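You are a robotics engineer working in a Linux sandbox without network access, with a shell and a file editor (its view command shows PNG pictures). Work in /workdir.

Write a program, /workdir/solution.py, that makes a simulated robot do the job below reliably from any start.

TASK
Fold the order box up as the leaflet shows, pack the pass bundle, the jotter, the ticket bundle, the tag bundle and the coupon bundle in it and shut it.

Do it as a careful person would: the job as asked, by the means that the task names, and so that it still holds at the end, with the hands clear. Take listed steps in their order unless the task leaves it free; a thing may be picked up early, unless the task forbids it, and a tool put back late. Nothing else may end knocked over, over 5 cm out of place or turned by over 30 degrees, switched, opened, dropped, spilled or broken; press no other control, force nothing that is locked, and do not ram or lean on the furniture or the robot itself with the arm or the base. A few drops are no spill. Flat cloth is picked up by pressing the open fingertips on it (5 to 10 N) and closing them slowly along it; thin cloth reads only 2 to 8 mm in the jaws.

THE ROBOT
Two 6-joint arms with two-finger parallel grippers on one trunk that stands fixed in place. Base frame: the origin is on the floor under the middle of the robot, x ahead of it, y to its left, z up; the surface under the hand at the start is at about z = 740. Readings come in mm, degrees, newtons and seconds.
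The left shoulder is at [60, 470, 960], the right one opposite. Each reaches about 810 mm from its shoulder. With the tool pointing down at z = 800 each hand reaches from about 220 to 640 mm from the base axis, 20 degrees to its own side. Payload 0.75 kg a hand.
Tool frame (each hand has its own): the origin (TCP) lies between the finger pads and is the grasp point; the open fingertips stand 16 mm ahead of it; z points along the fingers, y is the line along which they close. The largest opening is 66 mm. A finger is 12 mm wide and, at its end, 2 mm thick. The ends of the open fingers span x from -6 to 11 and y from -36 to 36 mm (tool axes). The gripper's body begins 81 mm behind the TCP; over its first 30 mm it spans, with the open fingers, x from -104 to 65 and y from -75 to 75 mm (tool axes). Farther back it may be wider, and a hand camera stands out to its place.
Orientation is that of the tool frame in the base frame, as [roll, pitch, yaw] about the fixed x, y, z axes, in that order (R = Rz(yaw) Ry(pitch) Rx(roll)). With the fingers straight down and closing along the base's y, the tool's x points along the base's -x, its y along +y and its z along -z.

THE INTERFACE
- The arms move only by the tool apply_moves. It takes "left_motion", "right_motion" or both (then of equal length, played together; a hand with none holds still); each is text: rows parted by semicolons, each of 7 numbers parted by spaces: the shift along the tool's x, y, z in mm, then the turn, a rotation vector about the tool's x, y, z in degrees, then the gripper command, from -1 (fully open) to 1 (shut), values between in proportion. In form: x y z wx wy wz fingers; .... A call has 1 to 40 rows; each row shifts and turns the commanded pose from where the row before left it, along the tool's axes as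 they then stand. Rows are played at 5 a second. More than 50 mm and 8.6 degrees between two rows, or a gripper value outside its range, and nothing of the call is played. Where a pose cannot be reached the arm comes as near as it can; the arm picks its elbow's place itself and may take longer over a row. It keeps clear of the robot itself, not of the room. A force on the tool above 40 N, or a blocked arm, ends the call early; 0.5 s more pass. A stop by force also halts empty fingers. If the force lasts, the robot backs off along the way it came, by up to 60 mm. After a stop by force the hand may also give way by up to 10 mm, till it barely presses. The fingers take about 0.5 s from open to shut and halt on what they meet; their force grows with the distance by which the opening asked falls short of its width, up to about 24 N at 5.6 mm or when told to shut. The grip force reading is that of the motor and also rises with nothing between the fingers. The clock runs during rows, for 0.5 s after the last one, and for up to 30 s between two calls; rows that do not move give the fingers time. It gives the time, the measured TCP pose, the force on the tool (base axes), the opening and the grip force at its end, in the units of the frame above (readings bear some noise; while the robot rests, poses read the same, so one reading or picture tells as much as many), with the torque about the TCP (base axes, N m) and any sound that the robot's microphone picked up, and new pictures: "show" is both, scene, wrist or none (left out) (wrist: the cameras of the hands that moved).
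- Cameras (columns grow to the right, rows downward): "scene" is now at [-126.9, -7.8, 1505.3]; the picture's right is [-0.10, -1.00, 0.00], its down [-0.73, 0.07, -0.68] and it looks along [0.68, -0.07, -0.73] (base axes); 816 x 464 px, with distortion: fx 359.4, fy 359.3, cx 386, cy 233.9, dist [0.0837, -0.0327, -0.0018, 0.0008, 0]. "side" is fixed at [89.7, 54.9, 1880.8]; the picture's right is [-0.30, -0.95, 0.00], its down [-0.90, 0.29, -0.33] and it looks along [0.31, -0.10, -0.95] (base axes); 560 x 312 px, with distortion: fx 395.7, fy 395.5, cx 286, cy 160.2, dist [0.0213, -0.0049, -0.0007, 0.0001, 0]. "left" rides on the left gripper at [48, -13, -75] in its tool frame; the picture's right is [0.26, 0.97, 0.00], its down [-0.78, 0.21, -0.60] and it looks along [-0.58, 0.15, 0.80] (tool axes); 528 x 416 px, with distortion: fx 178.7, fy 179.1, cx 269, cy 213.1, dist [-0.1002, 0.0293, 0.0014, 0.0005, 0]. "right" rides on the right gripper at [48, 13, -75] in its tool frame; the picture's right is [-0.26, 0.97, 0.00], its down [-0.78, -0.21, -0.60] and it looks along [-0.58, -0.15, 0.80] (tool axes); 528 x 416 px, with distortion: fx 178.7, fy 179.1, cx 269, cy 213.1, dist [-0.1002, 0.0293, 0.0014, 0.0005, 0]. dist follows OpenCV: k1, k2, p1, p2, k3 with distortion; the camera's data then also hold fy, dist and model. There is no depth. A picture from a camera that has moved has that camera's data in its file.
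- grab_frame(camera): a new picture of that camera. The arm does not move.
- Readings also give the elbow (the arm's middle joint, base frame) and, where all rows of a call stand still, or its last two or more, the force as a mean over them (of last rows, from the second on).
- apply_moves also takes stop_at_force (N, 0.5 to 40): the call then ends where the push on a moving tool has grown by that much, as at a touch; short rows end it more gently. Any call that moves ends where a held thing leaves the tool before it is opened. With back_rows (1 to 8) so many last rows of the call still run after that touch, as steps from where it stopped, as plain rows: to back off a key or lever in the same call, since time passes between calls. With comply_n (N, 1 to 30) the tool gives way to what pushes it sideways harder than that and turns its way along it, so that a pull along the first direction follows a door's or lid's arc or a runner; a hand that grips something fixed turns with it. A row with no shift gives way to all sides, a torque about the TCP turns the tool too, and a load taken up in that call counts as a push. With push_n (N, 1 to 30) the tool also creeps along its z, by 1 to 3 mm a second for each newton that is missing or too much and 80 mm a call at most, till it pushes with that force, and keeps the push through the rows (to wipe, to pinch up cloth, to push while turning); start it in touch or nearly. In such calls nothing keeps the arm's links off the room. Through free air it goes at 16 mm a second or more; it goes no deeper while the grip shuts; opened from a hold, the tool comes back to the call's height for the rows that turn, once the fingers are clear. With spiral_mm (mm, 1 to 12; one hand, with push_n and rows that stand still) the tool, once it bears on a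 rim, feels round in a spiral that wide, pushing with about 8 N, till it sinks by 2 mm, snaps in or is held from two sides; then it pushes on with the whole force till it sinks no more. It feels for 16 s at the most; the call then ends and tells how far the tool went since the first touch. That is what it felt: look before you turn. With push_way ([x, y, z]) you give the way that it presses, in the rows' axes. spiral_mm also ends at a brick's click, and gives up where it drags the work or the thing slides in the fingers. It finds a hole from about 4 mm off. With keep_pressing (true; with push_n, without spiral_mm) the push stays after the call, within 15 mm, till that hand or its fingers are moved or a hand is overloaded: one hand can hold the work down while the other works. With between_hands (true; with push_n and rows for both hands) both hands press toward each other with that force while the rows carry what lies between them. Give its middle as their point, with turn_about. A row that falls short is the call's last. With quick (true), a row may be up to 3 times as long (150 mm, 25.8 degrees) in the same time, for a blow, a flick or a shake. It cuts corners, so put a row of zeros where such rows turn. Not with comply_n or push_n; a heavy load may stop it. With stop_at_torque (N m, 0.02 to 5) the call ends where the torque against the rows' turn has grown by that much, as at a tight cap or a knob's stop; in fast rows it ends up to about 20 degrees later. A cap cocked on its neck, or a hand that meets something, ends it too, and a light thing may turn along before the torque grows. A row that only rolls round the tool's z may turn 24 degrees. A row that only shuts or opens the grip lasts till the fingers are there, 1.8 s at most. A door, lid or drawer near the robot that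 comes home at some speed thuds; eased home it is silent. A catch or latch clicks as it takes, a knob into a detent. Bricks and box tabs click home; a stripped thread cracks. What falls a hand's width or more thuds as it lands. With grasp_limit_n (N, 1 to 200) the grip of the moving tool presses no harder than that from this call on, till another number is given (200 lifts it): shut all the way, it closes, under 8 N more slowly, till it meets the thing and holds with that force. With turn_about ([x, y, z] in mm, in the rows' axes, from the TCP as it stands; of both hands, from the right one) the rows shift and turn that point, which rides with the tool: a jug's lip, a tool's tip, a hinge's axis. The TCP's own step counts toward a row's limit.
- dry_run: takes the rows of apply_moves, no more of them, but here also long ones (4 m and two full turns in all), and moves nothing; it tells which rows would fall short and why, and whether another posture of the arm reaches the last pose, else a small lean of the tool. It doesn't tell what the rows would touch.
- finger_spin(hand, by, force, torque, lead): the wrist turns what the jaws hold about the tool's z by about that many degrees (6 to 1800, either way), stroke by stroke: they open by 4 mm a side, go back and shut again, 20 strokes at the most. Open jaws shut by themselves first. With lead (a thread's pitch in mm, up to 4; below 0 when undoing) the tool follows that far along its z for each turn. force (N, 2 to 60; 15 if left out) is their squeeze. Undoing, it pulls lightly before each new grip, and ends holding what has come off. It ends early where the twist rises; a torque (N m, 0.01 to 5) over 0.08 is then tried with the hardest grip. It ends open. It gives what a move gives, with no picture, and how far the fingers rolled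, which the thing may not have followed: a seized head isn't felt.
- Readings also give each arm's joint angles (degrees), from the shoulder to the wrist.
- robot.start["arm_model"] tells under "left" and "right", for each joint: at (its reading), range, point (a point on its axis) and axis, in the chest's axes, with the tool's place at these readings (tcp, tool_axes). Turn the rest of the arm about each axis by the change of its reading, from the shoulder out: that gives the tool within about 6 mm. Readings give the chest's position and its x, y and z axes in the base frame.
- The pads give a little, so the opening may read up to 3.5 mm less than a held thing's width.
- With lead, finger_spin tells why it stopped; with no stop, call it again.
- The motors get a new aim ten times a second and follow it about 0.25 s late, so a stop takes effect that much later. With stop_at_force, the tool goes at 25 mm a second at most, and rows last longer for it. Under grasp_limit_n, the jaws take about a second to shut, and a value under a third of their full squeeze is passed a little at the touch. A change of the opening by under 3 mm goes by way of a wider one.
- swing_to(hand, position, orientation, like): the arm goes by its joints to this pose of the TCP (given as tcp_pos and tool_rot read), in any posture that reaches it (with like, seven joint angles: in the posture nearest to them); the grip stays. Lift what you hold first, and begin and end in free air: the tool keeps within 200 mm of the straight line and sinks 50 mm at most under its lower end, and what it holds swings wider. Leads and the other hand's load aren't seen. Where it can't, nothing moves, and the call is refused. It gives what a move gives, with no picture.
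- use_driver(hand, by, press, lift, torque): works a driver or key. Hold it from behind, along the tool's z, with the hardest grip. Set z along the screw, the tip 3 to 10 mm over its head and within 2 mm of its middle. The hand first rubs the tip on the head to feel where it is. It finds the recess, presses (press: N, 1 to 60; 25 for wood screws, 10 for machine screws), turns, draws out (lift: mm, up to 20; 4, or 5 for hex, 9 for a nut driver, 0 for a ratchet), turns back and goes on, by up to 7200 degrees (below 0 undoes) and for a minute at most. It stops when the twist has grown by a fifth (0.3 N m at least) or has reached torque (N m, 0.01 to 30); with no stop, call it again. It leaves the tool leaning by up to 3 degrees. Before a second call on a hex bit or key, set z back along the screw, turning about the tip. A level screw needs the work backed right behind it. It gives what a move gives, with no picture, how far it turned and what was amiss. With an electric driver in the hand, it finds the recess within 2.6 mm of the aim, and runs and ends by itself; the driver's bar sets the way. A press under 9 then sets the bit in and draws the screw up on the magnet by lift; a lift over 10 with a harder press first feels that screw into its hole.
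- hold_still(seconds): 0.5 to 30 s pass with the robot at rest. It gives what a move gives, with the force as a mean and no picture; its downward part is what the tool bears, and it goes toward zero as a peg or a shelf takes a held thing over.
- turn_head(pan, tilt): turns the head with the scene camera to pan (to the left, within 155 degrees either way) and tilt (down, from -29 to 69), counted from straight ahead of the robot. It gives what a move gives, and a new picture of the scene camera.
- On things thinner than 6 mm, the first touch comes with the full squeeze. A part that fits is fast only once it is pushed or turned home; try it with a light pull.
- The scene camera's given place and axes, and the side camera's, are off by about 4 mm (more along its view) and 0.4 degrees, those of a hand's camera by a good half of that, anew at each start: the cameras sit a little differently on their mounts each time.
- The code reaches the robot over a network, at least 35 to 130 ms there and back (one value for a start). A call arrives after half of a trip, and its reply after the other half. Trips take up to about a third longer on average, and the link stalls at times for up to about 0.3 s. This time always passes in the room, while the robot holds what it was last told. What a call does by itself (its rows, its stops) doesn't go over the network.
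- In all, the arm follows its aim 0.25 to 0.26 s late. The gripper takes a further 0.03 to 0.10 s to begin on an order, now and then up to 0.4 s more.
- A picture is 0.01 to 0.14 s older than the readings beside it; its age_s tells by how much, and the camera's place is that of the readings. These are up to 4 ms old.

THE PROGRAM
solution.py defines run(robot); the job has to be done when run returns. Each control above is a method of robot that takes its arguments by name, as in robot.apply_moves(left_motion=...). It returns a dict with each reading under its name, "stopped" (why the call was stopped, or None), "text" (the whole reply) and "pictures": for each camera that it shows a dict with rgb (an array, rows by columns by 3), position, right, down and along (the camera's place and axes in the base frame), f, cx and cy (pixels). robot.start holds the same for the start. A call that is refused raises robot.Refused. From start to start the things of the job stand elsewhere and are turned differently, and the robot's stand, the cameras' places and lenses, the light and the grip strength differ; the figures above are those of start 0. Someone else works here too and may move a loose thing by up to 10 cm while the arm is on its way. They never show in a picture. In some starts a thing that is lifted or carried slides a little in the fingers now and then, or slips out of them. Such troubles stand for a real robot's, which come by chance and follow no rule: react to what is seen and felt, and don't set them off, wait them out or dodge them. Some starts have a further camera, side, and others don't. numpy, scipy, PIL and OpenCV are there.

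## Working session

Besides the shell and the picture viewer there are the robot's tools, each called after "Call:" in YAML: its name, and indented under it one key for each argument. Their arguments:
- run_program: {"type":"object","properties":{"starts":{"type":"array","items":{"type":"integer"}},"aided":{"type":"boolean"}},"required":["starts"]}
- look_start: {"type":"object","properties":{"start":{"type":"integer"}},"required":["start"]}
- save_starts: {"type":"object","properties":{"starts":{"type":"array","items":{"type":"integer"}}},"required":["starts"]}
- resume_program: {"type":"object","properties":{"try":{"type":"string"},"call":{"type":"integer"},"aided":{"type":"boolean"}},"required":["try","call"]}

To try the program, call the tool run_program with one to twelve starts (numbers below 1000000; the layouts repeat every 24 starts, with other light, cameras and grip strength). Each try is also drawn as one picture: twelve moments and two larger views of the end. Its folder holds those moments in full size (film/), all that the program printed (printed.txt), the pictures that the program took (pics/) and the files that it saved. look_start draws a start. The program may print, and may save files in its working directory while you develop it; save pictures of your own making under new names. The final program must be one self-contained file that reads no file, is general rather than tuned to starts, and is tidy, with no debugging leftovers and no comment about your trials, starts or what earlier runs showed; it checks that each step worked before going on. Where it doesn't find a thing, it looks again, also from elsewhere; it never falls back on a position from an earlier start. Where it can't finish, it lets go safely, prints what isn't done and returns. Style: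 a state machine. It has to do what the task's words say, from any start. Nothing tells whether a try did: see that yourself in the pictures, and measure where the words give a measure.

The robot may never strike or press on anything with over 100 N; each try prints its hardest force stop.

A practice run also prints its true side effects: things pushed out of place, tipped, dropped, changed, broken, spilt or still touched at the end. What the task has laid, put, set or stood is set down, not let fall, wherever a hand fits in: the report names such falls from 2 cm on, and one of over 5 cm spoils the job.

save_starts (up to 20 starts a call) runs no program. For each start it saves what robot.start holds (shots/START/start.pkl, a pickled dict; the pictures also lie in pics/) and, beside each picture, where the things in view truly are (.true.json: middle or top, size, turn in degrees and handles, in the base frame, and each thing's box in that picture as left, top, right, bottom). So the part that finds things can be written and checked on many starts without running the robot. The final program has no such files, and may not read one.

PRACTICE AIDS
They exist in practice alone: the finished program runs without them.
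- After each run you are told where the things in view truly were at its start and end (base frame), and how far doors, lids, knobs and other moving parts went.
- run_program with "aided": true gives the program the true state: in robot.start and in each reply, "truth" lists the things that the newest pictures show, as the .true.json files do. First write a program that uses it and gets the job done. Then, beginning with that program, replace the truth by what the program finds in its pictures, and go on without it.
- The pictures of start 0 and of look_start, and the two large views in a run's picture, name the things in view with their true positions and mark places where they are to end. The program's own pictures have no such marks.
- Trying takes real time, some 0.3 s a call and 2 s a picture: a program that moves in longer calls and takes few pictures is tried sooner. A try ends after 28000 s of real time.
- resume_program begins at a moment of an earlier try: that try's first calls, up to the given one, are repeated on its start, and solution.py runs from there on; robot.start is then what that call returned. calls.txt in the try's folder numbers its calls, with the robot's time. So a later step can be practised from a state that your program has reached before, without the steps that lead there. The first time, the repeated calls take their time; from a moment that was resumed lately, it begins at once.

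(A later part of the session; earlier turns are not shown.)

```bash
cd /workdir && cat src/f_steps* src/g_fold*
```

```text
# ------------------------------------------------- watching and placing the box

CAMERAS = ("scene", *HANDS)
FITTING = 0.7               # the least share of the outline that matches where the estimate is right


class Moved(Trouble):
    """The box is not where it was."""


def rest_pose(hand):
    return Pose((330, SIDE_OF[hand] * 430, 1020), DOWN, WIDEST)


def rest(rig):
    travel(rig, {hand: rest_pose(hand) for hand in HANDS})


def best_fit(rig, views, guesses=({},), reaches=(12, 8, 5, 3, 3)):
    """Of the guesses (crease angles by name) the one that fits the views best: its match and its estimate."""
    trials = []
    for guess in guesses:
        trial = rig.estimate.supposing(guess)
        trials.append((trial.fit(views, reaches) - 0.004 * len(trials), trial))
    say("  fit", vec(*[100 * match for match, _ in trials]), describe(max(trials, key=lambda pair: pair[0])[1]), true_state(rig))
    return max(trials, key=lambda pair: pair[0])


def search_box(rig, guesses=({},)):
    """Find the box anew from the head, with the hands out of the way."""
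    rest(rig)
    view = rig.view("scene")
    rig.estimate.x[PLACE] = find_box(rig.estimate, view, rig.estimate.x[2] + np.arange(-180, 180, 4))
    rig.estimate.loosen(10, 3)
    match, trial = best_fit(rig, [view], guesses, (8, 5, 3, 3))
    if match < FITTING:
        raise Moved("the box is not to be seen as it should be")
    rig.estimate.take(trial)


def calibrate(rig):
    """Learn the errors of each arm from how the flat blank looks to its camera in several postures."""
    for hand in HANDS:
        fitted = 0
        for x, y, distance, tilt, swivel, roll in (
                (0, 90, 330, 10, 0, 0), (-40, 120, 230, 5, 0, 70), (40, 120, 230, 5, 0, -70),
                (0, 110, 230, 35, 30, 0), (-60, 60, 230, 30, -35, 0)):
            target = box_point(rig, x, y if hand == "left" else -y - 60, 0)
            pose = looking(hand, target, distance, tilt, heading(hand, target) + swivel, roll)
            if reach_margin(hand, pose.position, pose.axes) < 4:
                continue
            travel(rig, {hand: pose})
            rig.move({hand: [pose]})
            match, trial = best_fit(rig, [rig.view(hand)], reaches=(24, 16, 10, 5, 3, 3)[fitted > 1:])
            if match < FITTING:
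                raise Moved("the %s hand does not see the blank where it should be" % hand)
            rig.estimate.take(trial)
            fitted += 1
        travel(rig, {hand: rest_pose(hand)})


def stand_back(rig):
    """Take both hands out of the way, to where their cameras see the part of the box that is being worked on."""
    lids = np.vstack([lid_spheres(rig.estimate.supposing(outcome)) for outcome in [{}, *rig.outcomes]])
    poses = {}
    for hand in HANDS:
        target = box_point(rig, 0, rig.focus, 0) + vec(0, 70 * SIDE_OF[hand], 0)
        options = []
        for distance, tilt, swivel in product((290, 340, 390), (25, 40), (15, -10, -35)):
            pose = looking(hand, target, distance, tilt, heading(hand, target) - swivel * SIDE_OF[hand])
            cost = distance / 25 + tilt / 5 - swivel / 15
            options.append((min(freedom(hand, [pose]) + 25, card_room(hand, [pose], lids), 35) - cost, pose))
        poses[hand] = max(options, key=lambda pair: pair[0])[1]
    travel(rig, poses)


def inspect(rig):
    """See where the box is now, and which of the outcomes of the last step has come about."""
    rig.estimate.loosen(5, 2)
    for attempt in range(2):
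        stand_back(rig)
        match, trial = best_fit(rig, [rig.view(camera) for camera in CAMERAS], rig.outcomes, (16, 10, 5, 3, 3))
        if match > FITTING:
            rig.estimate.take(trial).settle()
            rig.outcomes = [{}]
            return
        if attempt == 0:
            search_box(rig, rig.outcomes)
    raise Moved("the box is not to be seen as it should be")


def confirm_box(rig):
    """Make sure that the box has stayed where it was while the hands were on their way."""
    trial = Estimate().take(rig.estimate)
    trial.loosen(5, 2)
    match = trial.fit([rig.view("scene")], (6, 3, 3))
    shift = abs(trial.x - rig.estimate.x)[PLACE]
    say("  confirm %.2f" % match, shift)
    if match < 0.55 or (shift > (5, 5, 2.5)).any():
        raise Moved("the box has been moved")


def hover(pose, height=15):
    return pose.but(UP * height, force=(0, 0, 0))


def withdrawn(pose, distance):
    return pose.but(-pose.axes[:, 2] * distance, force=(0, 0, 0))


def take_places(rig, ways, heights={}):
    """Bring each hand down from above to the first pose of its way."""
    travel(rig, {hand: hover(poses[0], heights.get(hand, 15)) for hand, poses in ways.items()})
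    confirm_box(rig)
    for hand in ways:
        rig.trim(hand)
    rig.move({hand: [hover(poses[0], 0), poses[0]] for hand, poses in ways.items()}, speed=5)


def let_go(rig, hand):
    rig.move({hand: [hover(rig.goal(hand), 0), hover(rig.goal(hand))]})


def slide_places(start, end):
    count = 2 + int(max(np.linalg.norm((end - start)[:2]) / 10, abs(end - start)[2] / 2.5))
    return [start + (end - start) * t for t in np.linspace(0, 1, count)]


def slide_spots(rig):
    """For each hand the spots (cost, x, y) where the card is flat and free."""
    front = [(0, 0, 120), (2, -50, 120), (2, 50, 120)] if rig.estimate.angle("front") < 5 else []
    return {"left": front + [(3, 0, 50), (4, -40, 40), (4, 40, 40)],
            "right": [(0, 0, -200), (2, -40, -200), (2, 40, -200), (4, 0, -130), (4, 0, -270)]}


def slide_box(rig, place, press=9):
    """Press a fingertip of each hand on the flat card and slide the box over the table to the place."""
    places = slide_places(rig.estimate.x[PLACE], place)
    options = {hand: [] for hand in HANDS}
    for hand, spots in slide_spots(rig).items():
        for (cost, *spot), lean in product(spots, (0, 10, 20, 30, 38)):
            points = [vec(*p[:2], TABLE) + rz(p[2]) @ (*spot, CARD) for p in places]
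            drag = unit(points[-1] - points[0]) * press * 0.6
            poses = [resting_on(point, leaning(heading(hand, np.mean(points, 0)), lean), 0, press) for point in points]
            options[hand].append((cost + abs(lean - 10) / 5, poses[:1] + [pose.but(force=pose.force + drag) for pose in poses]))
    ways = choose(rig, options)
    take_places(rig, ways)
    rig.move({hand: poses[1:] for hand, poses in ways.items()})
    for hand in HANDS:
        rig.trim(hand)
    rig.move({hand: poses[-1:] for hand, poses in ways.items()}, wait=1)
    rig.estimate.x[PLACE] = place
    rig.estimate.loosen(6, 2)
    for arm in rig.arms.values():
        arm.trim[:] = 0
    rig.move({hand: [poses[-1].but(force=(0, 0, -press)), hover(poses[-1], 0), hover(poses[-1])]
              for hand, poses in ways.items()})


def drag_box(rig, place):
    """Take the front wall between the left hand's fingers and draw and turn the tray over the table to the place."""
    def way(flip, pitch, x=-3):
        def pose(place, gap):
            point = vec(*place[:2], TABLE) + rz(place[2]) @ (x, WALL_Y - 3.3, WALL_HEIGHT - 13)
            return at_tip(point, rz(place[2]) @ pointing((0, flip, 0), (0, pitch, 0)), gap)
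        start = rig.estimate.x[PLACE]
        return [pose(start, 30), *[pose(p, 0) for p in slide_places(start, place)], pose(place, 30)]

    poses = choose(rig, {"left": [(abs(pitch) / 3, way(flip, pitch)) for flip in (1, -1) for pitch in (0, 10, -10)]})["left"]
    travel(rig, {"right": rest_pose("right")})
    take_places(rig, {"left": poses}, {"left": 30})
    rig.move({"left": poses[1:2]}, wait=2)
    say("  drag grip", rig.reply["left_finger_gap"], rig.reply["left_grip_force"])
    probe(rig, ("scene",), "gripped")
    rig.move({"left": poses[2:-1]}, spin=3, wait=2)
    probe(rig, ("scene",), "dragged")
    rig.estimate.x[PLACE] = place
    rig.estimate.loosen(8, 5)
    rig.move({"left": [poses[-1], poses[-1], hover(poses[-1], 40)]}, speed=15)
# ------------------------------------------------------------------ folding

FULL_GRIP = 200
CREASE = 0.004 / 176        # N m per degree for each mm of a crease
SET_FROM, SET_SHARE = 12, 0.55      # a crease keeps this share of what it is bent beyond that angle
HELD_SHARE = 0.64                   # and this share where it is held for a while
BASE_SPOTS = {hand: [(0, 0, 55 * s), (1, -20, 70 * s), (2, 0, 110 * s)] for hand, s in SIDE_OF.items()}
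LID_SPOTS = [(0, 0, -160), (2, 0, -150), (4, 0, -125)]

Fold = namedtuple("Fold", "hand along width length squeeze aim least spots")
FOLDS = {
    ("side", NEAR): Fold("right", -55, 51.1, 176, 12, 90, 86, BASE_SPOTS["left"]),
    ("side", FAR): Fold("left", 60, 51.1, 176, 12, 90, 86, BASE_SPOTS["right"]),
    "top": Fold("left", 0, 55.9, 176, 7.5, 76, 55, BASE_SPOTS["right"]),
    ("wing", NEAR): Fold("right", -250, 43.4, 165, 12, 95, 88, LID_SPOTS),
    ("wing", FAR): Fold("right", -250, 43.4, 165, 12, 95, 88, LID_SPOTS),
    "flap": Fold("right", 0, 43.3, 174, 12, 55, 42, LID_SPOTS),
}
EARS = [("ear", side, end) for end in (FRONT, BACK) for side in (NEAR, FAR)]
FRONT_SHUT = {"front": 90, "top": 90, "inner": 90}
FRONT_SPRUNG = [dict(zip(FRONT_SHUT, angles)) for angles in ((50, 70, 48), (50, 30, 72), (45, 75, 5), (25, 75, 5))]


def hinge_frame(rig, name, along):
    """A point on the crease, and the directions outward, along the crease and up off the parent."""
    panel = PANELS[name]
    axes, origin = rig.estimate.frames()[panel.parent]
    axis = axes @ panel.axis
    return origin + axes @ (panel.hinge + abs(panel.axis) * along), np.cross(axes[:, 2], axis), axis, axes[:, 2]


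def raised(rig, name):
    """How far the panel's free end stands up from its parent."""
    return rig.estimate.angle(name) + (rig.estimate.angle("inner") if name == "top" else 0)


def holds(rig, hand, spots, drag=(0, 0, 0), force=23):
    """Ways to press the open fingertips on the flat card at one of the spots (cost, x, y)."""
    ways = []
    for (cost, x, y), lean, swivel in product(spots, (10, 20, 30, 38), (0, -20, 20, -40, 40)):
        point = box_point(rig, x, y, CARD)
        pose = resting_on(point, leaning(heading(hand, point) + swivel, lean), 56, force)
        ways.append((cost + abs(lean - 20) / 5 + abs(swivel) / 15, [pose, pose.but(force=pose.force + drag)]))
    return ways


def pinches(rig, name):
    """Ways to stand one fingertip behind the crease, pinch the flat panel's edge with the other and tip it up."""
    fold = FOLDS[name]
    inset = 6.0 if fold.width > 50 else 8.0
    span = fold.width + inset
    hinge, out, axis, _ = hinge_frame(rig, name, fold.along)

    def way(flip, pitch):
        foot = hinge - out * inset + UP * (CARD / 2 + 5 * abs(np.sin(pitch * RAD)))

        def pose(tilt, gap, force=0, height=0):
            axes = turn(axis * tilt) @ pointing(out * flip, out * pitch)
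            return at_tip(foot + UP * height, axes, min(gap, WIDEST), -flip, (0, 0, -force))
        return [pose(-2.2, span + 5, 19), pose(-2.2, span - 7, 19).but(out * 3), pose(36, span - 7, 19).but(out * 1.5),
                pose(36, span + 7, 5), pose(36, span + 7, 0, 20)]

    return [(abs(pitch) / 3, way(flip, pitch)) for flip in (1, -1) for pitch in (0, 8, -8, 16, -16)]


def pinch_up(rig, name):
    """Bend a flat panel up far enough to get a fingertip under its edge."""
    hand = FOLDS[name].hand
    ways = choose(rig, {hand: pinches(rig, name)})
    take_places(rig, ways)
    say("  pinch", name, rig.shortfall(hand) @ box_axes(rig))
    rig.outcomes = [{name: 10}]
    rig.pinches += 1
    pinch, tip, *release = ways[hand][1:]
    rig.move({hand: [pinch.but(gap=pinch.gap - 8)]}, wait=2, grasp_limit_n=FOLDS[name].squeeze)
    say("  pinched", rig.shortfall(hand) @ box_axes(rig), rig.reply[hand + "_finger_gap"], rig.reply[hand + "_grip_force"])
    rig.move({hand: [tip.but(gap=tip.gap - 8)]})
    say("  tipped", rig.reply[hand + "_finger_gap"], rig.reply[hand + "_grip_force"])
    probe(rig, (hand,), "tipped")
    rig.move({hand: release}, grasp_limit_n=FULL_GRIP)


def sweeps(rig, name, peak, overlap=11):
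    """Ways to carry a raised panel over with the pad of the outer finger."""
    fold = FOLDS[name]
    hinge, out, axis, up = hinge_frame(rig, name, fold.along)
    start = raised(rig, name)

    def way(flip, pitch):
        axes = pointing(out * flip, out * pitch)
        poses = []
        for angle in np.linspace(start, peak, 2 + int((peak - start) / 9)):
            radial, inward = (turn(axis * angle) @ v for v in (out, up))
            strain = angle - max(start, SET_SHARE * (angle - SET_FROM))
            force = inward * 1000 * CREASE * fold.length * strain / (fold.width - overlap / 2)
            force -= radial * np.interp(angle, (50, 90), (4, 0))
            point = hinge - inward * CARD / 2
            point += radial * fold.width - up * overlap if angle < 90 else radial * (fold.width - overlap)
            point[2] = max(point[2], TABLE + 1.5 + 5 * abs(axes[2, 0]))
            poses.append(at_tip(point, axes, WIDEST, flip, force))
        return [poses[0].but(out * 6, force=(0, 0, 0))] + poses

    return [(abs(pitch) / 4, way(flip, pitch)) for flip in (1, -1) for pitch in (0, 10, -10, 20, -20, 30, -30)]


def fold_over(rig, name):
    """Fold a raised panel over beyond its angle and hold it there till the crease has set."""
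    fold = FOLDS[name]
    hand, holder = fold.hand, OTHER[fold.hand]
    start, peak = raised(rig, name), SET_FROM + fold.aim / HELD_SHARE
    if start > 0.8 * fold.aim:
        peak = min(rig.peaks.get(name, peak) + (fold.aim - start) / HELD_SHARE, 170)
    outward = hinge_frame(rig, name, 0)[1]
    ways = choose(rig, {hand: sweeps(rig, name, peak), holder: holds(rig, holder, fold.spots, 3 * outward)})
    poses = ways[hand]
    take_places(rig, ways)
    ears = {ear: -14 for ear in EARS if PANELS[ear].parent == name}
    rig.outcomes = [{name: angle, **ears} for angle in (fold.aim, fold.aim / 2, 5)]
    if name == "top":
        rig.outcomes.append({"top": 4, "inner": fold.aim})
    rig.peaks[name], rig.pinches = peak, 0
    rig.move({hand: poses[1:], holder: ways[holder][1:]}, speed=8)
    for wait in (3, 3, 25):
        say("  fold", name, round(peak), "short", rig.shortfall(hand) @ box_axes(rig))
        rig.trim(hand, 1)
        rig.move({hand: poses[-1:]}, wait=wait)
    say("  at peak", rig.shortfall(hand) @ box_axes(rig), rig.reply[hand + "_wrist_force"])
    probe(rig, (hand,), "peak")
    rig.arms[hand].trim[:] = 0
    back = int(len(poses) * max(fold.aim - 25 - start, 0) / (peak - start))
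    rig.move({hand: [pose.but(force=(0, 0, 0)) for pose in poses[back:][::-1]], holder: ways[holder][:1]}, speed=10)
    let_go(rig, holder)


def ear_turns(rig, name, peak=148, radius=36):
    """Ways to take an ear between the fingers from above and turn it about its crease."""
    _, side, end = name
    box = box_axes(rig)
    start = rig.estimate.angle(name)
    hinge = box_point(rig, side * (SIDE_X + 1), end * EAR_Y, 22)

    def way(flip, pitch, lean):
        def pose(angle, gap):
            turned = box @ rz(side * end * angle)
            axes = ry(-lean) @ turned @ pointing((flip, 0, 0), (pitch, 0, 0))
            return at_tip(hinge + turned @ vec(0, end * radius, 0), axes, gap)
        return [pose(start, 36), *[pose(angle, 0) for angle in np.linspace(start, peak, 12)],
                pose(110, 0), pose(84, 0), pose(84, 24)]

    return [(abs(pitch) / 3 + lean, way(flip, pitch, lean))
            for flip in (1, -1) for pitch in (0, 10, -10) for lean in (0, 3, 6)]


def turn_ear(rig, name):
    hand = "left" if name[2] == FRONT else "right"
    holder = OTHER[hand]
    ways = choose(rig, {hand: ear_turns(rig, name), holder: holds(rig, holder, BASE_SPOTS[holder])})
    poses = ways[hand]
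    take_places(rig, ways, {hand: 45})
    side = PANELS[name].parent
    rig.outcomes = [{name: angle, side: rig.estimate.angle(side)} for angle in (83, 40, -10)]
    rig.move({hand: poses[1:2]}, wait=2)
    say("  ear", name, rig.reply[hand + "_finger_gap"])
    if rig.reply[hand + "_finger_gap"] < 0.8:
        raise Trouble("the fingers missed an ear")
    rig.move({hand: poses[2:-3]}, spin=7, wait=25)
    rig.move({hand: poses[-3:-1]}, spin=7)
    rig.move({hand: [poses[-1], hover(poses[-1], 45)]}, speed=15)
    let_go(rig, holder)


def front_lifts(rig, x=55, peak=58, depth=22):
    """Ways to take the upright inner wall between the fingers and lift the front wall by it."""
    box, (axes, origin) = box_axes(rig), rig.estimate.frames()["inner"]
    hinge = box_point(rig, x, WALL_Y, CARD / 2)
    foot = (origin + axes @ vec(x, INNER_Y - 4, 0) - hinge) @ box
    front = rig.estimate.angle("front")
    bend = rig.estimate.angle("top") + rig.estimate.angle("inner")

    def way(flip, pitch, last):
        def pose(angle, gap):
            slope = np.interp(angle, (front, peak), (front + bend, last))
            point = rx(angle - front) @ foot + rx(slope) @ vec(0, INNER_END - INNER_Y + 4 - depth, 0)
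            return at_tip(hinge + box @ point, box @ rx(slope - 90) @ pointing((0, flip, 0), (0, pitch, 0)), gap)
        return [pose(front, 40), *[pose(angle, 0) for angle in np.linspace(front, peak, 7)],
                pose(peak / 2, 0), pose(peak / 2, 36)]

    return [(abs(pitch) / 3 + (120 - last) / 3, way(flip, pitch, last))
            for flip in (1, -1) for pitch in (0, 10, 20) for last in (120, 110, 100)]


def lift_front(rig):
    """Bend the front wall up far enough to get a fingertip under it."""
    ways = choose(rig, {"left": front_lifts(rig), "right": holds(rig, "right", [(0, -25, -10), (4, -25, -25)])})
    poses = ways["left"]
    take_places(rig, ways, {"left": 35})
    creases = {name: rig.estimate.angle(name) for name in ("top", "inner")}
    rig.outcomes = [{"front": angle, **creases} for angle in (27, 5)]
    rig.move({"left": poses[1:2]}, wait=2)
    if rig.reply["left_finger_gap"] < 0.8:
        raise Trouble("the fingers missed the inner wall")
    rig.move({"left": poses[2:-2]}, speed=8, wait=15)
    probe(rig, ("right",), "lifted")
    rig.move({"left": poses[-2:-1]}, speed=8)
    rig.move({"left": [poses[-1], poses[-1], hover(poses[-1], 40)]}, speed=15)
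    let_go(rig, "right")


def front_rolls(rig, x=30):
    """Ways to push the front wall upright, turn the inner wall down, squeeze both together and let go.

    The places (y, z) are those of the inner fingertip.
    """
    box = box_axes(rig)

    def way(flip, pitch):
        def pose(y, z, tilt, gap, push=0, down=0):
            axes = box @ rx(-tilt) @ pointing((0, flip, 0), (0, pitch, 0))
            return at_tip(box_point(rig, x, y, z), axes, gap, -flip, box @ vec(0, -push, -down))
        return [pose(165, 54, 50, 52), pose(140, 56, 50, 52, 1), pose(120, 63, 50, 52, 2), pose(103, 69, 50, 52, 3),
                pose(82, 75, 50, 52, 4), pose(59, 78, 50, 52, 5), pose(54, 66, 37, 49, 4), pose(51, 53, 24, 46, 3, 3),
                pose(53, 37, 12, 41, 3, 6), pose(58, 22, 3, 36, 2, 8), pose(61, 13, 0, 33, 2, 7), pose(68, 9, 0, 25, 2, 4),
                pose(88, 10, 0, 0, 1, 1), pose(82.5, 10, 0, 11), pose(74, 12, 0, 30)]

    return [(abs(pitch - 15) / 3, way(flip, pitch)) for flip in (1, -1) for pitch in (0, 10, 20)]


def lock_front(rig):
    """Raise the front wall over the ears, turn the inner wall down behind them and squeeze till its tabs click home."""
    ways = choose(rig, {"left": front_rolls(rig), "right": holds(rig, "right", [(0, 10, -45), (2, 0, -55)])})
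    start, *roll, near, squeeze, ease_off, release = ways["left"]
    take_places(rig, ways)
    rig.clicks = 0
    caught = {name: 90 for name in (("side", NEAR), ("side", FAR), *EARS[:2])}
    rig.outcomes = [{**FRONT_SHUT, **caught}, *FRONT_SPRUNG]
    rig.move({"left": roll[:5]}, speed=7)
    probe(rig, ("right", "scene"), "risen")
    rig.move({"left": roll[5:]}, speed=5)
    probe(rig, ("right",), "rolled")
    for attempt in range(6):
        rig.move({"left": [near, squeeze]}, speed=3, wait=3)
        gap = rig.reply["left_finger_gap"]
        say("  squeezed", gap, rig.reply["left_grip_force"], rig.shortfall("left") @ box_axes(rig), rig.clicks)
        probe(rig, ("right",), "squeezed")
        if gap < 11:
            rig.move({"left": [ease_off]}, wait=3)
            probe(rig, ("right",), "eased")
        if rig.clicks >= 2:
            break
    say("  clicks", rig.clicks)
    rig.move({"left": [release]}, wait=2)
    rig.move({"left": [hover(release, 60)]}, speed=10)
    let_go(rig, "right")
```

```bash
cd /workdir && cat src/g_pack* src/h_lid*
```

```text
# ------------------------------------------------------ handling the bundles

BERTHS = {      # x, y and yaw in the box's frame, and the height of what the bundle rests on
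    "pass bundle": (39, 22, 90, CARD),
    "jotter": (39, 22, 90, CARD + BUNDLE_HEIGHT),
    "ticket bundle": (-42, 22, 90, CARD),
    "tag bundle": (-42, 22, 90, CARD + BUNDLE_HEIGHT),
    "coupon bundle": (-3, -53, 0, CARD),
}
TABLE_TILES = [vec(x, y) for x in (340, 600) for y in (-520, -260, 0, 260, 520)]
SURE = 0.4
CLEARANCE = 25.0
GRIP_HEIGHT = 2.5


class Bundle:
    """Where a bundle lies: x, y and yaw, and the height of what it rests on."""

    def __init__(self, name, place, floor=0.0):
        self.name, self.place, self.floor = name, place, floor
        self.length, self.width = BUNDLES[name][:2]

    def distance(self, points):
        """The least level distance of the points from the bundle."""
        local = abs((points[:, :2] - self.place[:2]) @ rz(self.place[2])[:2, :2]) - (self.length / 2, self.width / 2)
        return (np.linalg.norm(np.maximum(local, 0), axis=1) + np.minimum(local.max(1), 0)).min()

    def points(self):
        grid = np.stack(np.meshgrid(*[np.linspace(-0.5, 0.5, 7)] * 2), -1).reshape(-1, 2) * (self.length, self.width)
        return self.place[:2] + grid @ rz(self.place[2])[:2, :2].T

    def grip(self, lean, flip, reverse, shift, tilt=0):
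        """The open gripper astride the bundle."""
        along = rz(self.place[2] + reverse)
        height = TABLE + self.floor + GRIP_HEIGHT + 5 * np.sin(lean * RAD) + 0.2 * abs(tilt)
        point = vec(*self.place[:2], height) + along @ vec(shift + 5 * np.tan(lean * RAD), 0, 0)
        return at_tip(point, along @ rx(tilt) @ ry(-lean) @ DOWN @ rz(flip), min(self.width + 15, WIDEST))


def berth(rig, name):
    x, y, yaw, floor = BERTHS[name]
    return Bundle(name, vec(*box_point(rig, x, y, 0)[:2], rig.estimate.x[2] + yaw), floor)


def in_tray(rig, point):
    """How far the point lies inside the tray's walls (below zero: outside)."""
    local = abs((point[:2] - rig.estimate.x[:2]) @ box_axes(rig)[:2, :2]) - (SIDE_X, WALL_Y)
    return -np.linalg.norm(np.maximum(local, 0)) - min(local.max(), 0)


def floor_under(rig, name, place):
    """The height of what a bundle at this place rests on."""
    for other in rig.bundles.values():
        if other.name != name and other.floor < BUNDLE_HEIGHT and other.distance(place[None]) < -3:
            return other.floor + BUNDLE_HEIGHT
    above = vec(*place[:2], TABLE + 300)
    return CARD if np.isfinite(card_depth(rig.estimate.frames(), above, -UP[None])[0]) else 0.0


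def see_bundle(rig, view, name, centres, reach=132, floor=0.0, yaws=range(-180, 180, 12)):
    """The bundle as this view shows it near one of the centres, on the table or on the card; else None."""
    near_card = [centre for centre in centres if in_tray(rig, centre) > -300 - reach]
    found = [spot_bundle(rig.estimate, view, name, around, reach, yaws, floor=floor, ground=ground)
             for around, ground in ((centres, ON_TABLE), (near_card, ON_CARD)) if around]
    place, score = max(found, key=lambda pair: pair[1])
    rival = max(match_bundle(rig.estimate, view, other, place, 12, 3.0, place[2] + vec(0, 180), floor, ground)[1]
                for other in BUNDLES if other != name for ground in (ON_TABLE, ON_CARD))
    say("  see", name, view.camera, place, "%.2f rival %.2f" % (score, rival), [round(float(f[1]), 2) for f in found], errs(rig, name, place))
    return Bundle(name, place, floor_under(rig, name, place)) if score > max(SURE, rival) else None


def find_bundles(rig, names):
    """Look for those of the bundles whose place is not known: from the head, then with the hands' cameras."""
    def search(view, centres):
        for name in names:
            if name not in rig.bundles:
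                bundle = see_bundle(rig, view, name, centres)
                if bundle:
                    rig.bundles[name] = bundle
        return all(name in rig.bundles for name in names)

    if all(name in rig.bundles for name in names):
        return
    rest(rig)
    if search(rig.view("scene"), TABLE_TILES):
        return
    for hand, x, y in (("left", 430, 380), ("right", 430, -400), ("left", *rig.estimate.x[:2]),
                       ("right", 560, -330), ("left", 560, 300), ("right", 330, -220), ("left", 330, 250)):
        target = vec(x, y, TABLE)
        travel(rig, {hand: looking(hand, target, 300, 12, heading(hand, target)), OTHER[hand]: rest_pose(OTHER[hand])})
        if search(rig.view(hand), [target[:2] + corner for corner in product((-125, 125), repeat=2)]):
            return
    raise Trouble("the %s is nowhere to be seen" % next(name for name in names if name not in rig.bundles))


def transfers(rig, bundle, target):
    """The best hand for taking the bundle to the target, with its score and its two grips."""
    others = [other for other in rig.bundles.values() if other.name != bundle.name and other.floor > bundle.floor - 8]
    ways = []
    for lean, flip, reverse, shift, tilt in product((0, 10, 20), (0, 180), (0, 180), (0, -15, 15), (0, -5, 5)):
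        grip = bundle.grip(lean, flip, reverse, shift, tilt)
        tips = np.array([grip.tip(finger) for finger in (-1, 1)])
        crowding = max([11 - other.distance(tips) for other in others] + [0])
        cost = lean / 4 + abs(shift) / 4 + abs(tilt) + crowding
        for leave in (target.grip(lean, flip, turned, shift) for turned in (0, 180)):
            ways.append((cost, [grip, leave, hover(leave, 66 - target.floor)]))
    best = {}
    for hand in HANDS:
        swivel = lambda poses: np.ptp([joint_angles(hand, p.position, p.axes)[5] for p in poses])
        options = [(cost + swivel(poses) / 100, poses) for cost, poses in ways
                   if min(reach_margin(hand, p.position, p.axes) for p in poses) > 2]
        best[hand] = ranked(rig.estimate, hand, options, 12)[0] if options else (-99, None)
    hand = max(HANDS, key=lambda hand: best[hand][0])
    say("  transfer", bundle.name, hand, round(best[hand][0]))
    return (hand, *best[hand])


def draw_nearer(rig, bundle):
    """Press the fingertips on a bundle that lies where it cannot be gripped and draw it toward a better place."""
    hand = "left" if bundle.place[1] > 0 else "right"
    top = vec(*bundle.place[:2], TABLE + bundle.floor + BUNDLE_HEIGHT)
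    toward = vec(400, 420 * SIDE_OF[hand], top[2]) - top
    things = np.vstack([card_spheres(rig.estimate.frames())[:, :2]]
                       + [other.points() for other in rig.bundles.values() if other.name != bundle.name])
    ways = []
    for swerve, length, lean in product((0, -25, 25, -50, 50), (70, 45), (0, 15, 30, 40, 50)):
        shift = rz(swerve) @ unit(toward) * length
        room = min(Bundle(bundle.name, bundle.place + shift * t).distance(things) for t in (0.5, 1))
        start = resting_on(top, leaning(heading(hand, top), lean), 14, 9)
        drag = start.force + 5 * unit(shift)
        cost = lean / 5 - shift @ unit(toward) / 10 - min(room, 15) / 2
        ways.append((cost, [start, start.but(force=drag), start.but(shift, force=drag)]))
    poses = choose(rig, {hand: ways})[hand]
    del rig.bundles[bundle.name]
    travel(rig, {hand: hover(poses[0], 20), OTHER[hand]: rest_pose(OTHER[hand])}, 100)
    rig.move({hand: [hover(poses[0], 0), poses[0]]}, speed=4)
    rig.move({hand: poses[1:]}, speed=10)
    rig.move({hand: [hover(poses[-1], 0), hover(poses[-1], 30)]}, speed=10)
    rig.bundles[bundle.name] = Bundle(bundle.name, bundle.place + poses[-1].position - poses[0].position)


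def take_bundle(rig, hand, bundle, grip):
    """Feel for the floor beside the bundle and close the fingers on it just above."""
    travel(rig, {hand: hover(grip, 25)}, 60)
    rig.trim(hand)
    rig.move({hand: [hover(grip, 6), hover(grip, -4)]}, speed=6)
    height = rig.now(hand).position[2] - grip.position[2] + GRIP_HEIGHT
    say("  touch %.1f" % height, rig.reply[hand + "_wrist_force"])
    if height > 9.5:
        raise Trouble("a finger came down on something beside the %s" % bundle.name)
    grip = hover(grip, height)
    rig.move({hand: [grip, grip, grip.but(gap=bundle.width - 9)]}, wait=2)
    if abs(rig.reply[hand + "_finger_gap"] - bundle.width + 1) > 3.5:
        raise Trouble("the fingers did not close on the %s" % bundle.name)
    rig.carried = hand, rig.goal(hand)


def carry_way(rig, hand, start, end):
    """Poses from one grip to the other: low over the table, and into the tray from its side, just over the wall."""
    def lifted(pose):
        clear = -in_tray(rig, pose.tip()) if rig.estimate.angle("front") > 45 else np.inf
        height = TABLE + GRIP_HEIGHT + np.interp(clear, (60, 78), (66, 30))
        return within_reach(hand, pose.but(UP * (height - pose.tip()[2]), gap=start.gap, force=(0, 0, 1)))
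    inner, outer = sorted((in_tray(rig, pose.tip()) for pose in (start, end)), reverse=True)
    gate = [box_point(rig, 210 * SIDE_OF[hand], 0, 0)[:2]] if inner > 0 and outer < -130 else []
    return [lifted(pose) for pose in (start, *transit(hand, start, end, gate, 18))]


def put_bundle(rig, hand, bundle, grip, target, leave):
    """Carry the bundle over, allow for how it then sits in the fingers, and set it down."""
    way = carry_way(rig, hand, rig.goal(hand), leave)
    low = max(next((k for k, pose in enumerate(way) if pose.tip()[2] > TABLE + 45), len(way)), 1)
    rig.move({hand: way[:low]}, speed=25, carrying=True)
    now = rig.now(hand)
    turned = now.axes @ grip.axes.T
    middle = now.position + turned @ (vec(*bundle.place[:2], TABLE + bundle.floor) - grip.position)
    lengthwise = unit(now.axes[:, 0] * (1, 1, 0))
    yaw = bundle.place[2] + np.arctan2(turned[1, 0], turned[0, 0]) / RAD
    held = see_bundle(rig, rig.view(hand), bundle.name, [middle], 24, middle[2] - TABLE, [yaw])
    slid = (held.place - middle)[:2] @ lengthwise[:2] if held else 0
    say("  slid %.1f" % slid)
    leave = leave.but(-slid * unit(leave.axes[:, 0] * (1, 1, 0)), gap=way[0].gap)
    rig.move({hand: carry_way(rig, hand, way[low - 1], leave)}, speed=22, carrying=True)
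    if in_tray(rig, target.place) > 0:
        confirm_box(rig)
    rig.move({hand: [hover(leave, 22)]}, speed=22, carrying=True)
    rig.trim(hand, (0.6, 0.6, 0))
    rig.move({hand: [hover(leave, 14), hover(leave, 7)]}, speed=8, carrying=True)
    rig.move({hand: [leave.but(force=(0, 0, -3))]}, speed=3)
    say("  down", rig.now(hand).position - leave.position)
    free = leave.but(gap=bundle.width + 6)
    rig.carried = None
    rig.move({hand: [free]}, wait=2)
    rig.move({hand: [hover(free, 20), hover(free, 55 - target.floor),
                     within_reach(hand, hover(free, 95 - target.floor).but(gap=WIDEST))]}, speed=15, wait=1)


def back_off(rig):
    """Set down whatever is held, open the fingers and take both hands up and away."""
    if rig.carried and rig.reply[rig.carried[0] + "_grip_force"] > 5 < rig.reply[rig.carried[0] + "_finger_gap"]:
        hand, grip = rig.carried
        rig.carried = None
        rig.move({hand: carry_way(rig, hand, rig.goal(hand).but(gap=grip.gap), grip) + [grip.but(force=(0, 0, -3))]}, speed=10)
    rig.carried = None
    for hand in HANDS:
        pose = rig.goal(hand).but(force=(0, 0, 0))
        rig.move({hand: [pose, *[pose.but(gap=min(rig.now(hand).gap + 10, WIDEST))] * 2]}, grasp_limit_n=FULL_GRIP)
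        rig.move({hand: [within_reach(hand, withdrawn(rig.goal(hand), np.clip(TABLE + 100 - pose.tip()[2], 40, 100)))]}, speed=15)


def move_bundle(rig, name, target):
    """Take the bundle to the target and see where it has come to lie; or, if it has moved, only see that."""
    bundle = rig.bundles[name]
    hand, score, grips = transfers(rig, bundle, target)
    if score < -8:
        draw_nearer(rig, bundle)
        return
    del rig.bundles[name]
    travel(rig, {hand: within_reach(hand, hover(grips[0], 85)).but(gap=WIDEST), OTHER[hand]: rest_pose(OTHER[hand])}, 100)
    seen = see_bundle(rig, rig.view(hand), name, [bundle.place], floor=bundle.floor)
    if not seen:
        return
    taker, score, grips = transfers(rig, seen, target)
    if np.linalg.norm((seen.place - bundle.place)[:2]) < 25 and taker == hand and score >= -8:
        take_bundle(rig, hand, seen, grips[0])
        put_bundle(rig, hand, seen, grips[0], target, grips[1])
        yaw = seen.place[2] + rotvec(grips[1].axes @ grips[0].axes.T)[2]
        yaw = target.place[2] + 180 * round((yaw - target.place[2]) / 180)
        seen = see_bundle(rig, rig.view(hand), name, [target.place], 40, target.floor, [yaw])
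    if seen:
        rig.bundles[name] = seen


def swept_by(rig, places):
    """Points of the table that the box covers on its way to these places."""
    way = [rig.estimate.x[PLACE]]
    for place in places:
        way += slide_places(way[-1], place)
    card = np.vstack([card_spheres(panel_frames(place, rig.estimate.x[ANGLES])) for place in way[::2] + way[-1:]])
    return card[card[:, 2] < TABLE + 45, :2]


def parking_place(rig, name, swept):
    """A place on the table, clear of the box's way and of the other bundles, where the bundle is easily taken again."""
    bundle = rig.bundles[name]
    others = np.vstack([other.points() for other in rig.bundles.values() if other.name != name])
    options = []
    for hand, ys in (("left", range(260, 521, 20)), ("right", range(-490, -199, 20))):
        for x, y, swivel in product(range(270, 591, 20), ys, (0, -45, 45, 90)):
            span = np.linalg.norm((x, y) - SHOULDER[hand][:2])
            cost = np.linalg.norm((x, y) - bundle.place[:2]) / 15 + max(span - 460, 260 - span, 0) / 5 + abs(swivel) / 15
            if (y > 0) == (bundle.place[1] > 0):
                options.append((cost, Bundle(name, vec(x, y, heading(hand, vec(x, y, 0)) + swivel))))
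    best = np.inf, None
    for cost, place in sorted(options, key=lambda pair: pair[0]):
        if cost < best[0]:
            cost += 2 * (max(CLEARANCE + 15 - place.distance(swept), 0) + max(30 - place.distance(others), 0))
            best = min(best, (cost, place), key=lambda pair: pair[0])
    say("  park", name, best[1].place, round(best[0]))
    return best[1]


# --------------------------------------------------------- shutting the lid
# A step of the fingertips behind the lid: the back wall's angle, the lid's angle, the distance
# from the lid's hinge, and the forces into the lid and along it.

RAISING = [(45, 0, 160, 0, 0), (70, 0, 140, 1, 0), (88, 0, 90, 1, 0), (90, 18, 85, 3, 1)]
SHUTTING = [(75, 0, 125, 1, 0), (90, 0, 85, 3, 0), (90, 15, 85, 3, 1), (90, 30, 80, 2, 1.5), (90, 45, 80, 2, 1.5),
            (90, 58, 80, 2, 1.5)]
SHUT = {"back": 88, "lid": 92, "flap": 88}


def lid_point(rig, back, lid, x, along, depth):
    """A point of the lid at these crease angles: so far from its hinge and so far off its inner face."""
    hinge = vec(x, -WALL_Y, CARD / 2) + rx(-back) @ vec(0, LID_Y + WALL_Y, 0)
    return box_point(rig, *(hinge + rx(-back - lid) @ vec(0, -along, depth)))


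def tray_holds(rig):
    """Ways for the left hand to hold the empty tray down, clear of the lid that comes up."""
    lid = lid_spheres(rig.estimate.supposing({"back": 80, "lid": 42}))
    ways = [(cost, [at_tip(pose.tip(), pose.axes @ rz(roll), 30, 0, pose.force)])
            for cost, (pose, _) in holds(rig, "left", [(0, 0, 25), (2, 0, 35)]) for roll in (0, 180, 45, -45)]
    return [(cost + max(30 - gap_between(spheres_of(poses), lid), 0), poses) for cost, poses in ways]


def lid_lifts(rig, top=62):
    """Ways to take the near wing between the fingers and swing lid and back wall up by it."""
    box, back, lid = box_axes(rig), rig.estimate.angle("back"), rig.estimate.angle("lid")

    def way(flip, first, last):
        def pose(angle, gap, pull=0):
            axes = box @ rx(-np.interp(angle, (0, top), (first, last))) @ pointing((flip, 0, 0))
            point = lid_point(rig, angle, lid, 1.5 - WING_X, 110, 28)
            return Pose(point - axes @ vec(3, 0, 8), axes, gap, box @ rx(-angle) @ vec(0, -pull, 0))
        return [pose(back, 40), pose(back, 0), *[pose(angle, 0, 2) for angle in np.linspace(back, top, 10)],
                pose(50, 0), pose(40, 0), pose(31, 0), pose(31, 30)]

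    return [((top - last + first) / 3, way(flip, first, last))
            for flip in (1, -1) for first in (-25, -35) for last in (10, 20, 30)]


def lift_lid(rig):
    """Bend the back wall up far enough to get the fingertips under the lid."""
    ways = choose(rig, {"right": lid_lifts(rig), "left": tray_holds(rig)})
    poses = ways["right"]
    take_places(rig, ways, {"right": 45, "left": 25})
    rig.outcomes = [{"back": back, "lid": lid} for back, lid in ((20, 8), (5, 15), (0, 0))]
    rig.move({"right": poses[1:2]}, wait=2)
    if rig.reply["right_finger_gap"] < 0.8:
        raise Trouble("the fingers missed the wing")
    rig.move({"right": poses[2:-4]}, speed=10, wait=20)
    probe(rig, ("scene",), "lid lifted")
    rig.move({"right": poses[-4:-1]}, speed=10)
    rig.move({"right": [poses[-1], poses[-1], withdrawn(poses[-1], 60)]}, speed=15)
    let_go(rig, "left")


def lid_pushes(rig, steps):
    """Ways to come in behind the lid and follow its outer face with the fingertips through the steps still to go."""
    box, back, lid = box_axes(rig), rig.estimate.angle("back"), rig.estimate.angle("lid")
    steps = [step for step in steps[:-1] if step[0] + step[1] > back + lid] + steps[-1:]

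    def way(swivel, last):
        def pose(back, lid, along, push=0, drag=0):
            axes = box @ leaning(90 - swivel * max(lid, 0) / 90, np.interp(back + lid, (105, 165), (55, last)))
            force = box @ rx(-back - lid) @ vec(0, -drag, push)
            return at_tip(lid_point(rig, back, lid, 0, along, -CARD / 2 - 4), axes, 50, 0, force)
        behind = pose(back, lid - 14, steps[0][2] + 5)
        return [withdrawn(behind, 70), behind] + [pose(*step) for step in steps]

    return [(abs(last - 30) / 10 + swivel / 20, way(swivel, last)) for swivel in (0, 15, 30) for last in (20, 30, 40)]


def push_back_up(rig):
    """Push the back wall upright against the ears and hold it there till its crease has set."""
    ways = choose(rig, {"right": lid_pushes(rig, RAISING), "left": tray_holds(rig)}, {"back": 80, "lid": 42})
    poses = ways["right"]
    take_places(rig, ways, {"right": 0, "left": 25})
    rig.outcomes = [{"back": back, "lid": lid} for back, lid in ((46, 18), (46, 0), (20, 20))]
    rig.move({"right": poses[1:]}, speed=9)
    probe(rig, ("scene",), "lid pushed")
    upright = at_tip(lid_point(rig, 90, 0, 0, 12, -CARD / 2 - 3), poses[-1].axes, 50, 0, box_axes(rig) @ vec(0, 5, 0))
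    rig.move({"right": [upright]}, speed=7, wait=10)
    probe(rig, ("scene",), "back upright")
    rig.move({"right": [upright.but(box_axes(rig) @ vec(0, -190, 40), force=(0, 0, 0))]}, speed=10)
    let_go(rig, "left")


def shut_lid(rig, tuck_at=70):
    """Push the lid over while the left hand braces the tray, tuck the flap in behind the front wall and push on."""
    box, flap = box_axes(rig), rig.estimate.angle("flap")
    steps = SHUTTING + [(90, tuck_at, 80, 2, 1.5), (90, 81, 80, 3, 1.5), (90, 90, 80, 5, 2)]
    *over, entered, home = choose(rig, {"right": lid_pushes(rig, steps)}, SHUT)["right"]

    def before(y, z):
        return at_tip(box_point(rig, 0, y, z), box @ leaning(-90, 50), 56)

    def on_flap(lid, angle, along, push):
        axes = box @ rx(-90 - lid - angle)
        point = lid_point(rig, 90, lid, 0, LID_Y - FLAP_Y, 0) + axes @ vec(0, -along, -4)
        return at_tip(point, before(0, 0).axes, 56, 0, axes @ vec(0, 0, push))

    take_places(rig, {"right": over, "left": [before(WALL_Y + 20, 40)]}, {"right": 0})
    rig.outcomes = [SHUT, *[dict(zip(SHUT, angles)) for angles in ((88, 80, 92), (83, 60, flap), (83, 60, 0), (50, 50, flap))]]
    rig.move({"left": [before(WALL_Y + 6, 40)]}, speed=5)
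    rig.move({"right": over[1:]}, speed=6)
    probe(rig, ("scene",), "lid over")
    start = min(flap - 20, 45)
    rig.move({"left": [before(125, 45), before(135, 110), on_flap(tuck_at, start, 33, 0)]}, speed=10)
    rig.move({"left": [on_flap(tuck_at, angle, 33, max(angle - flap, 0) / 10) for angle in np.linspace(start, 104, 6)]}, speed=4)
    probe(rig, ("scene",), "tucked")
    rig.move({"left": [on_flap(81, 98, 17, 5)], "right": [entered]}, speed=3)
    probe(rig, ("scene",), "entered")
    rig.move({"left": [before(115, 75)]}, speed=8)
    rig.move({"right": [home]}, speed=3, wait=2)
    say("  home", rig.shortfall("right") @ box, rig.reply["right_wrist_force"])
    probe(rig, ("scene",), "home")
    rig.move({"right": [hover(home, 0), hover(home, 90)]}, speed=8)
```

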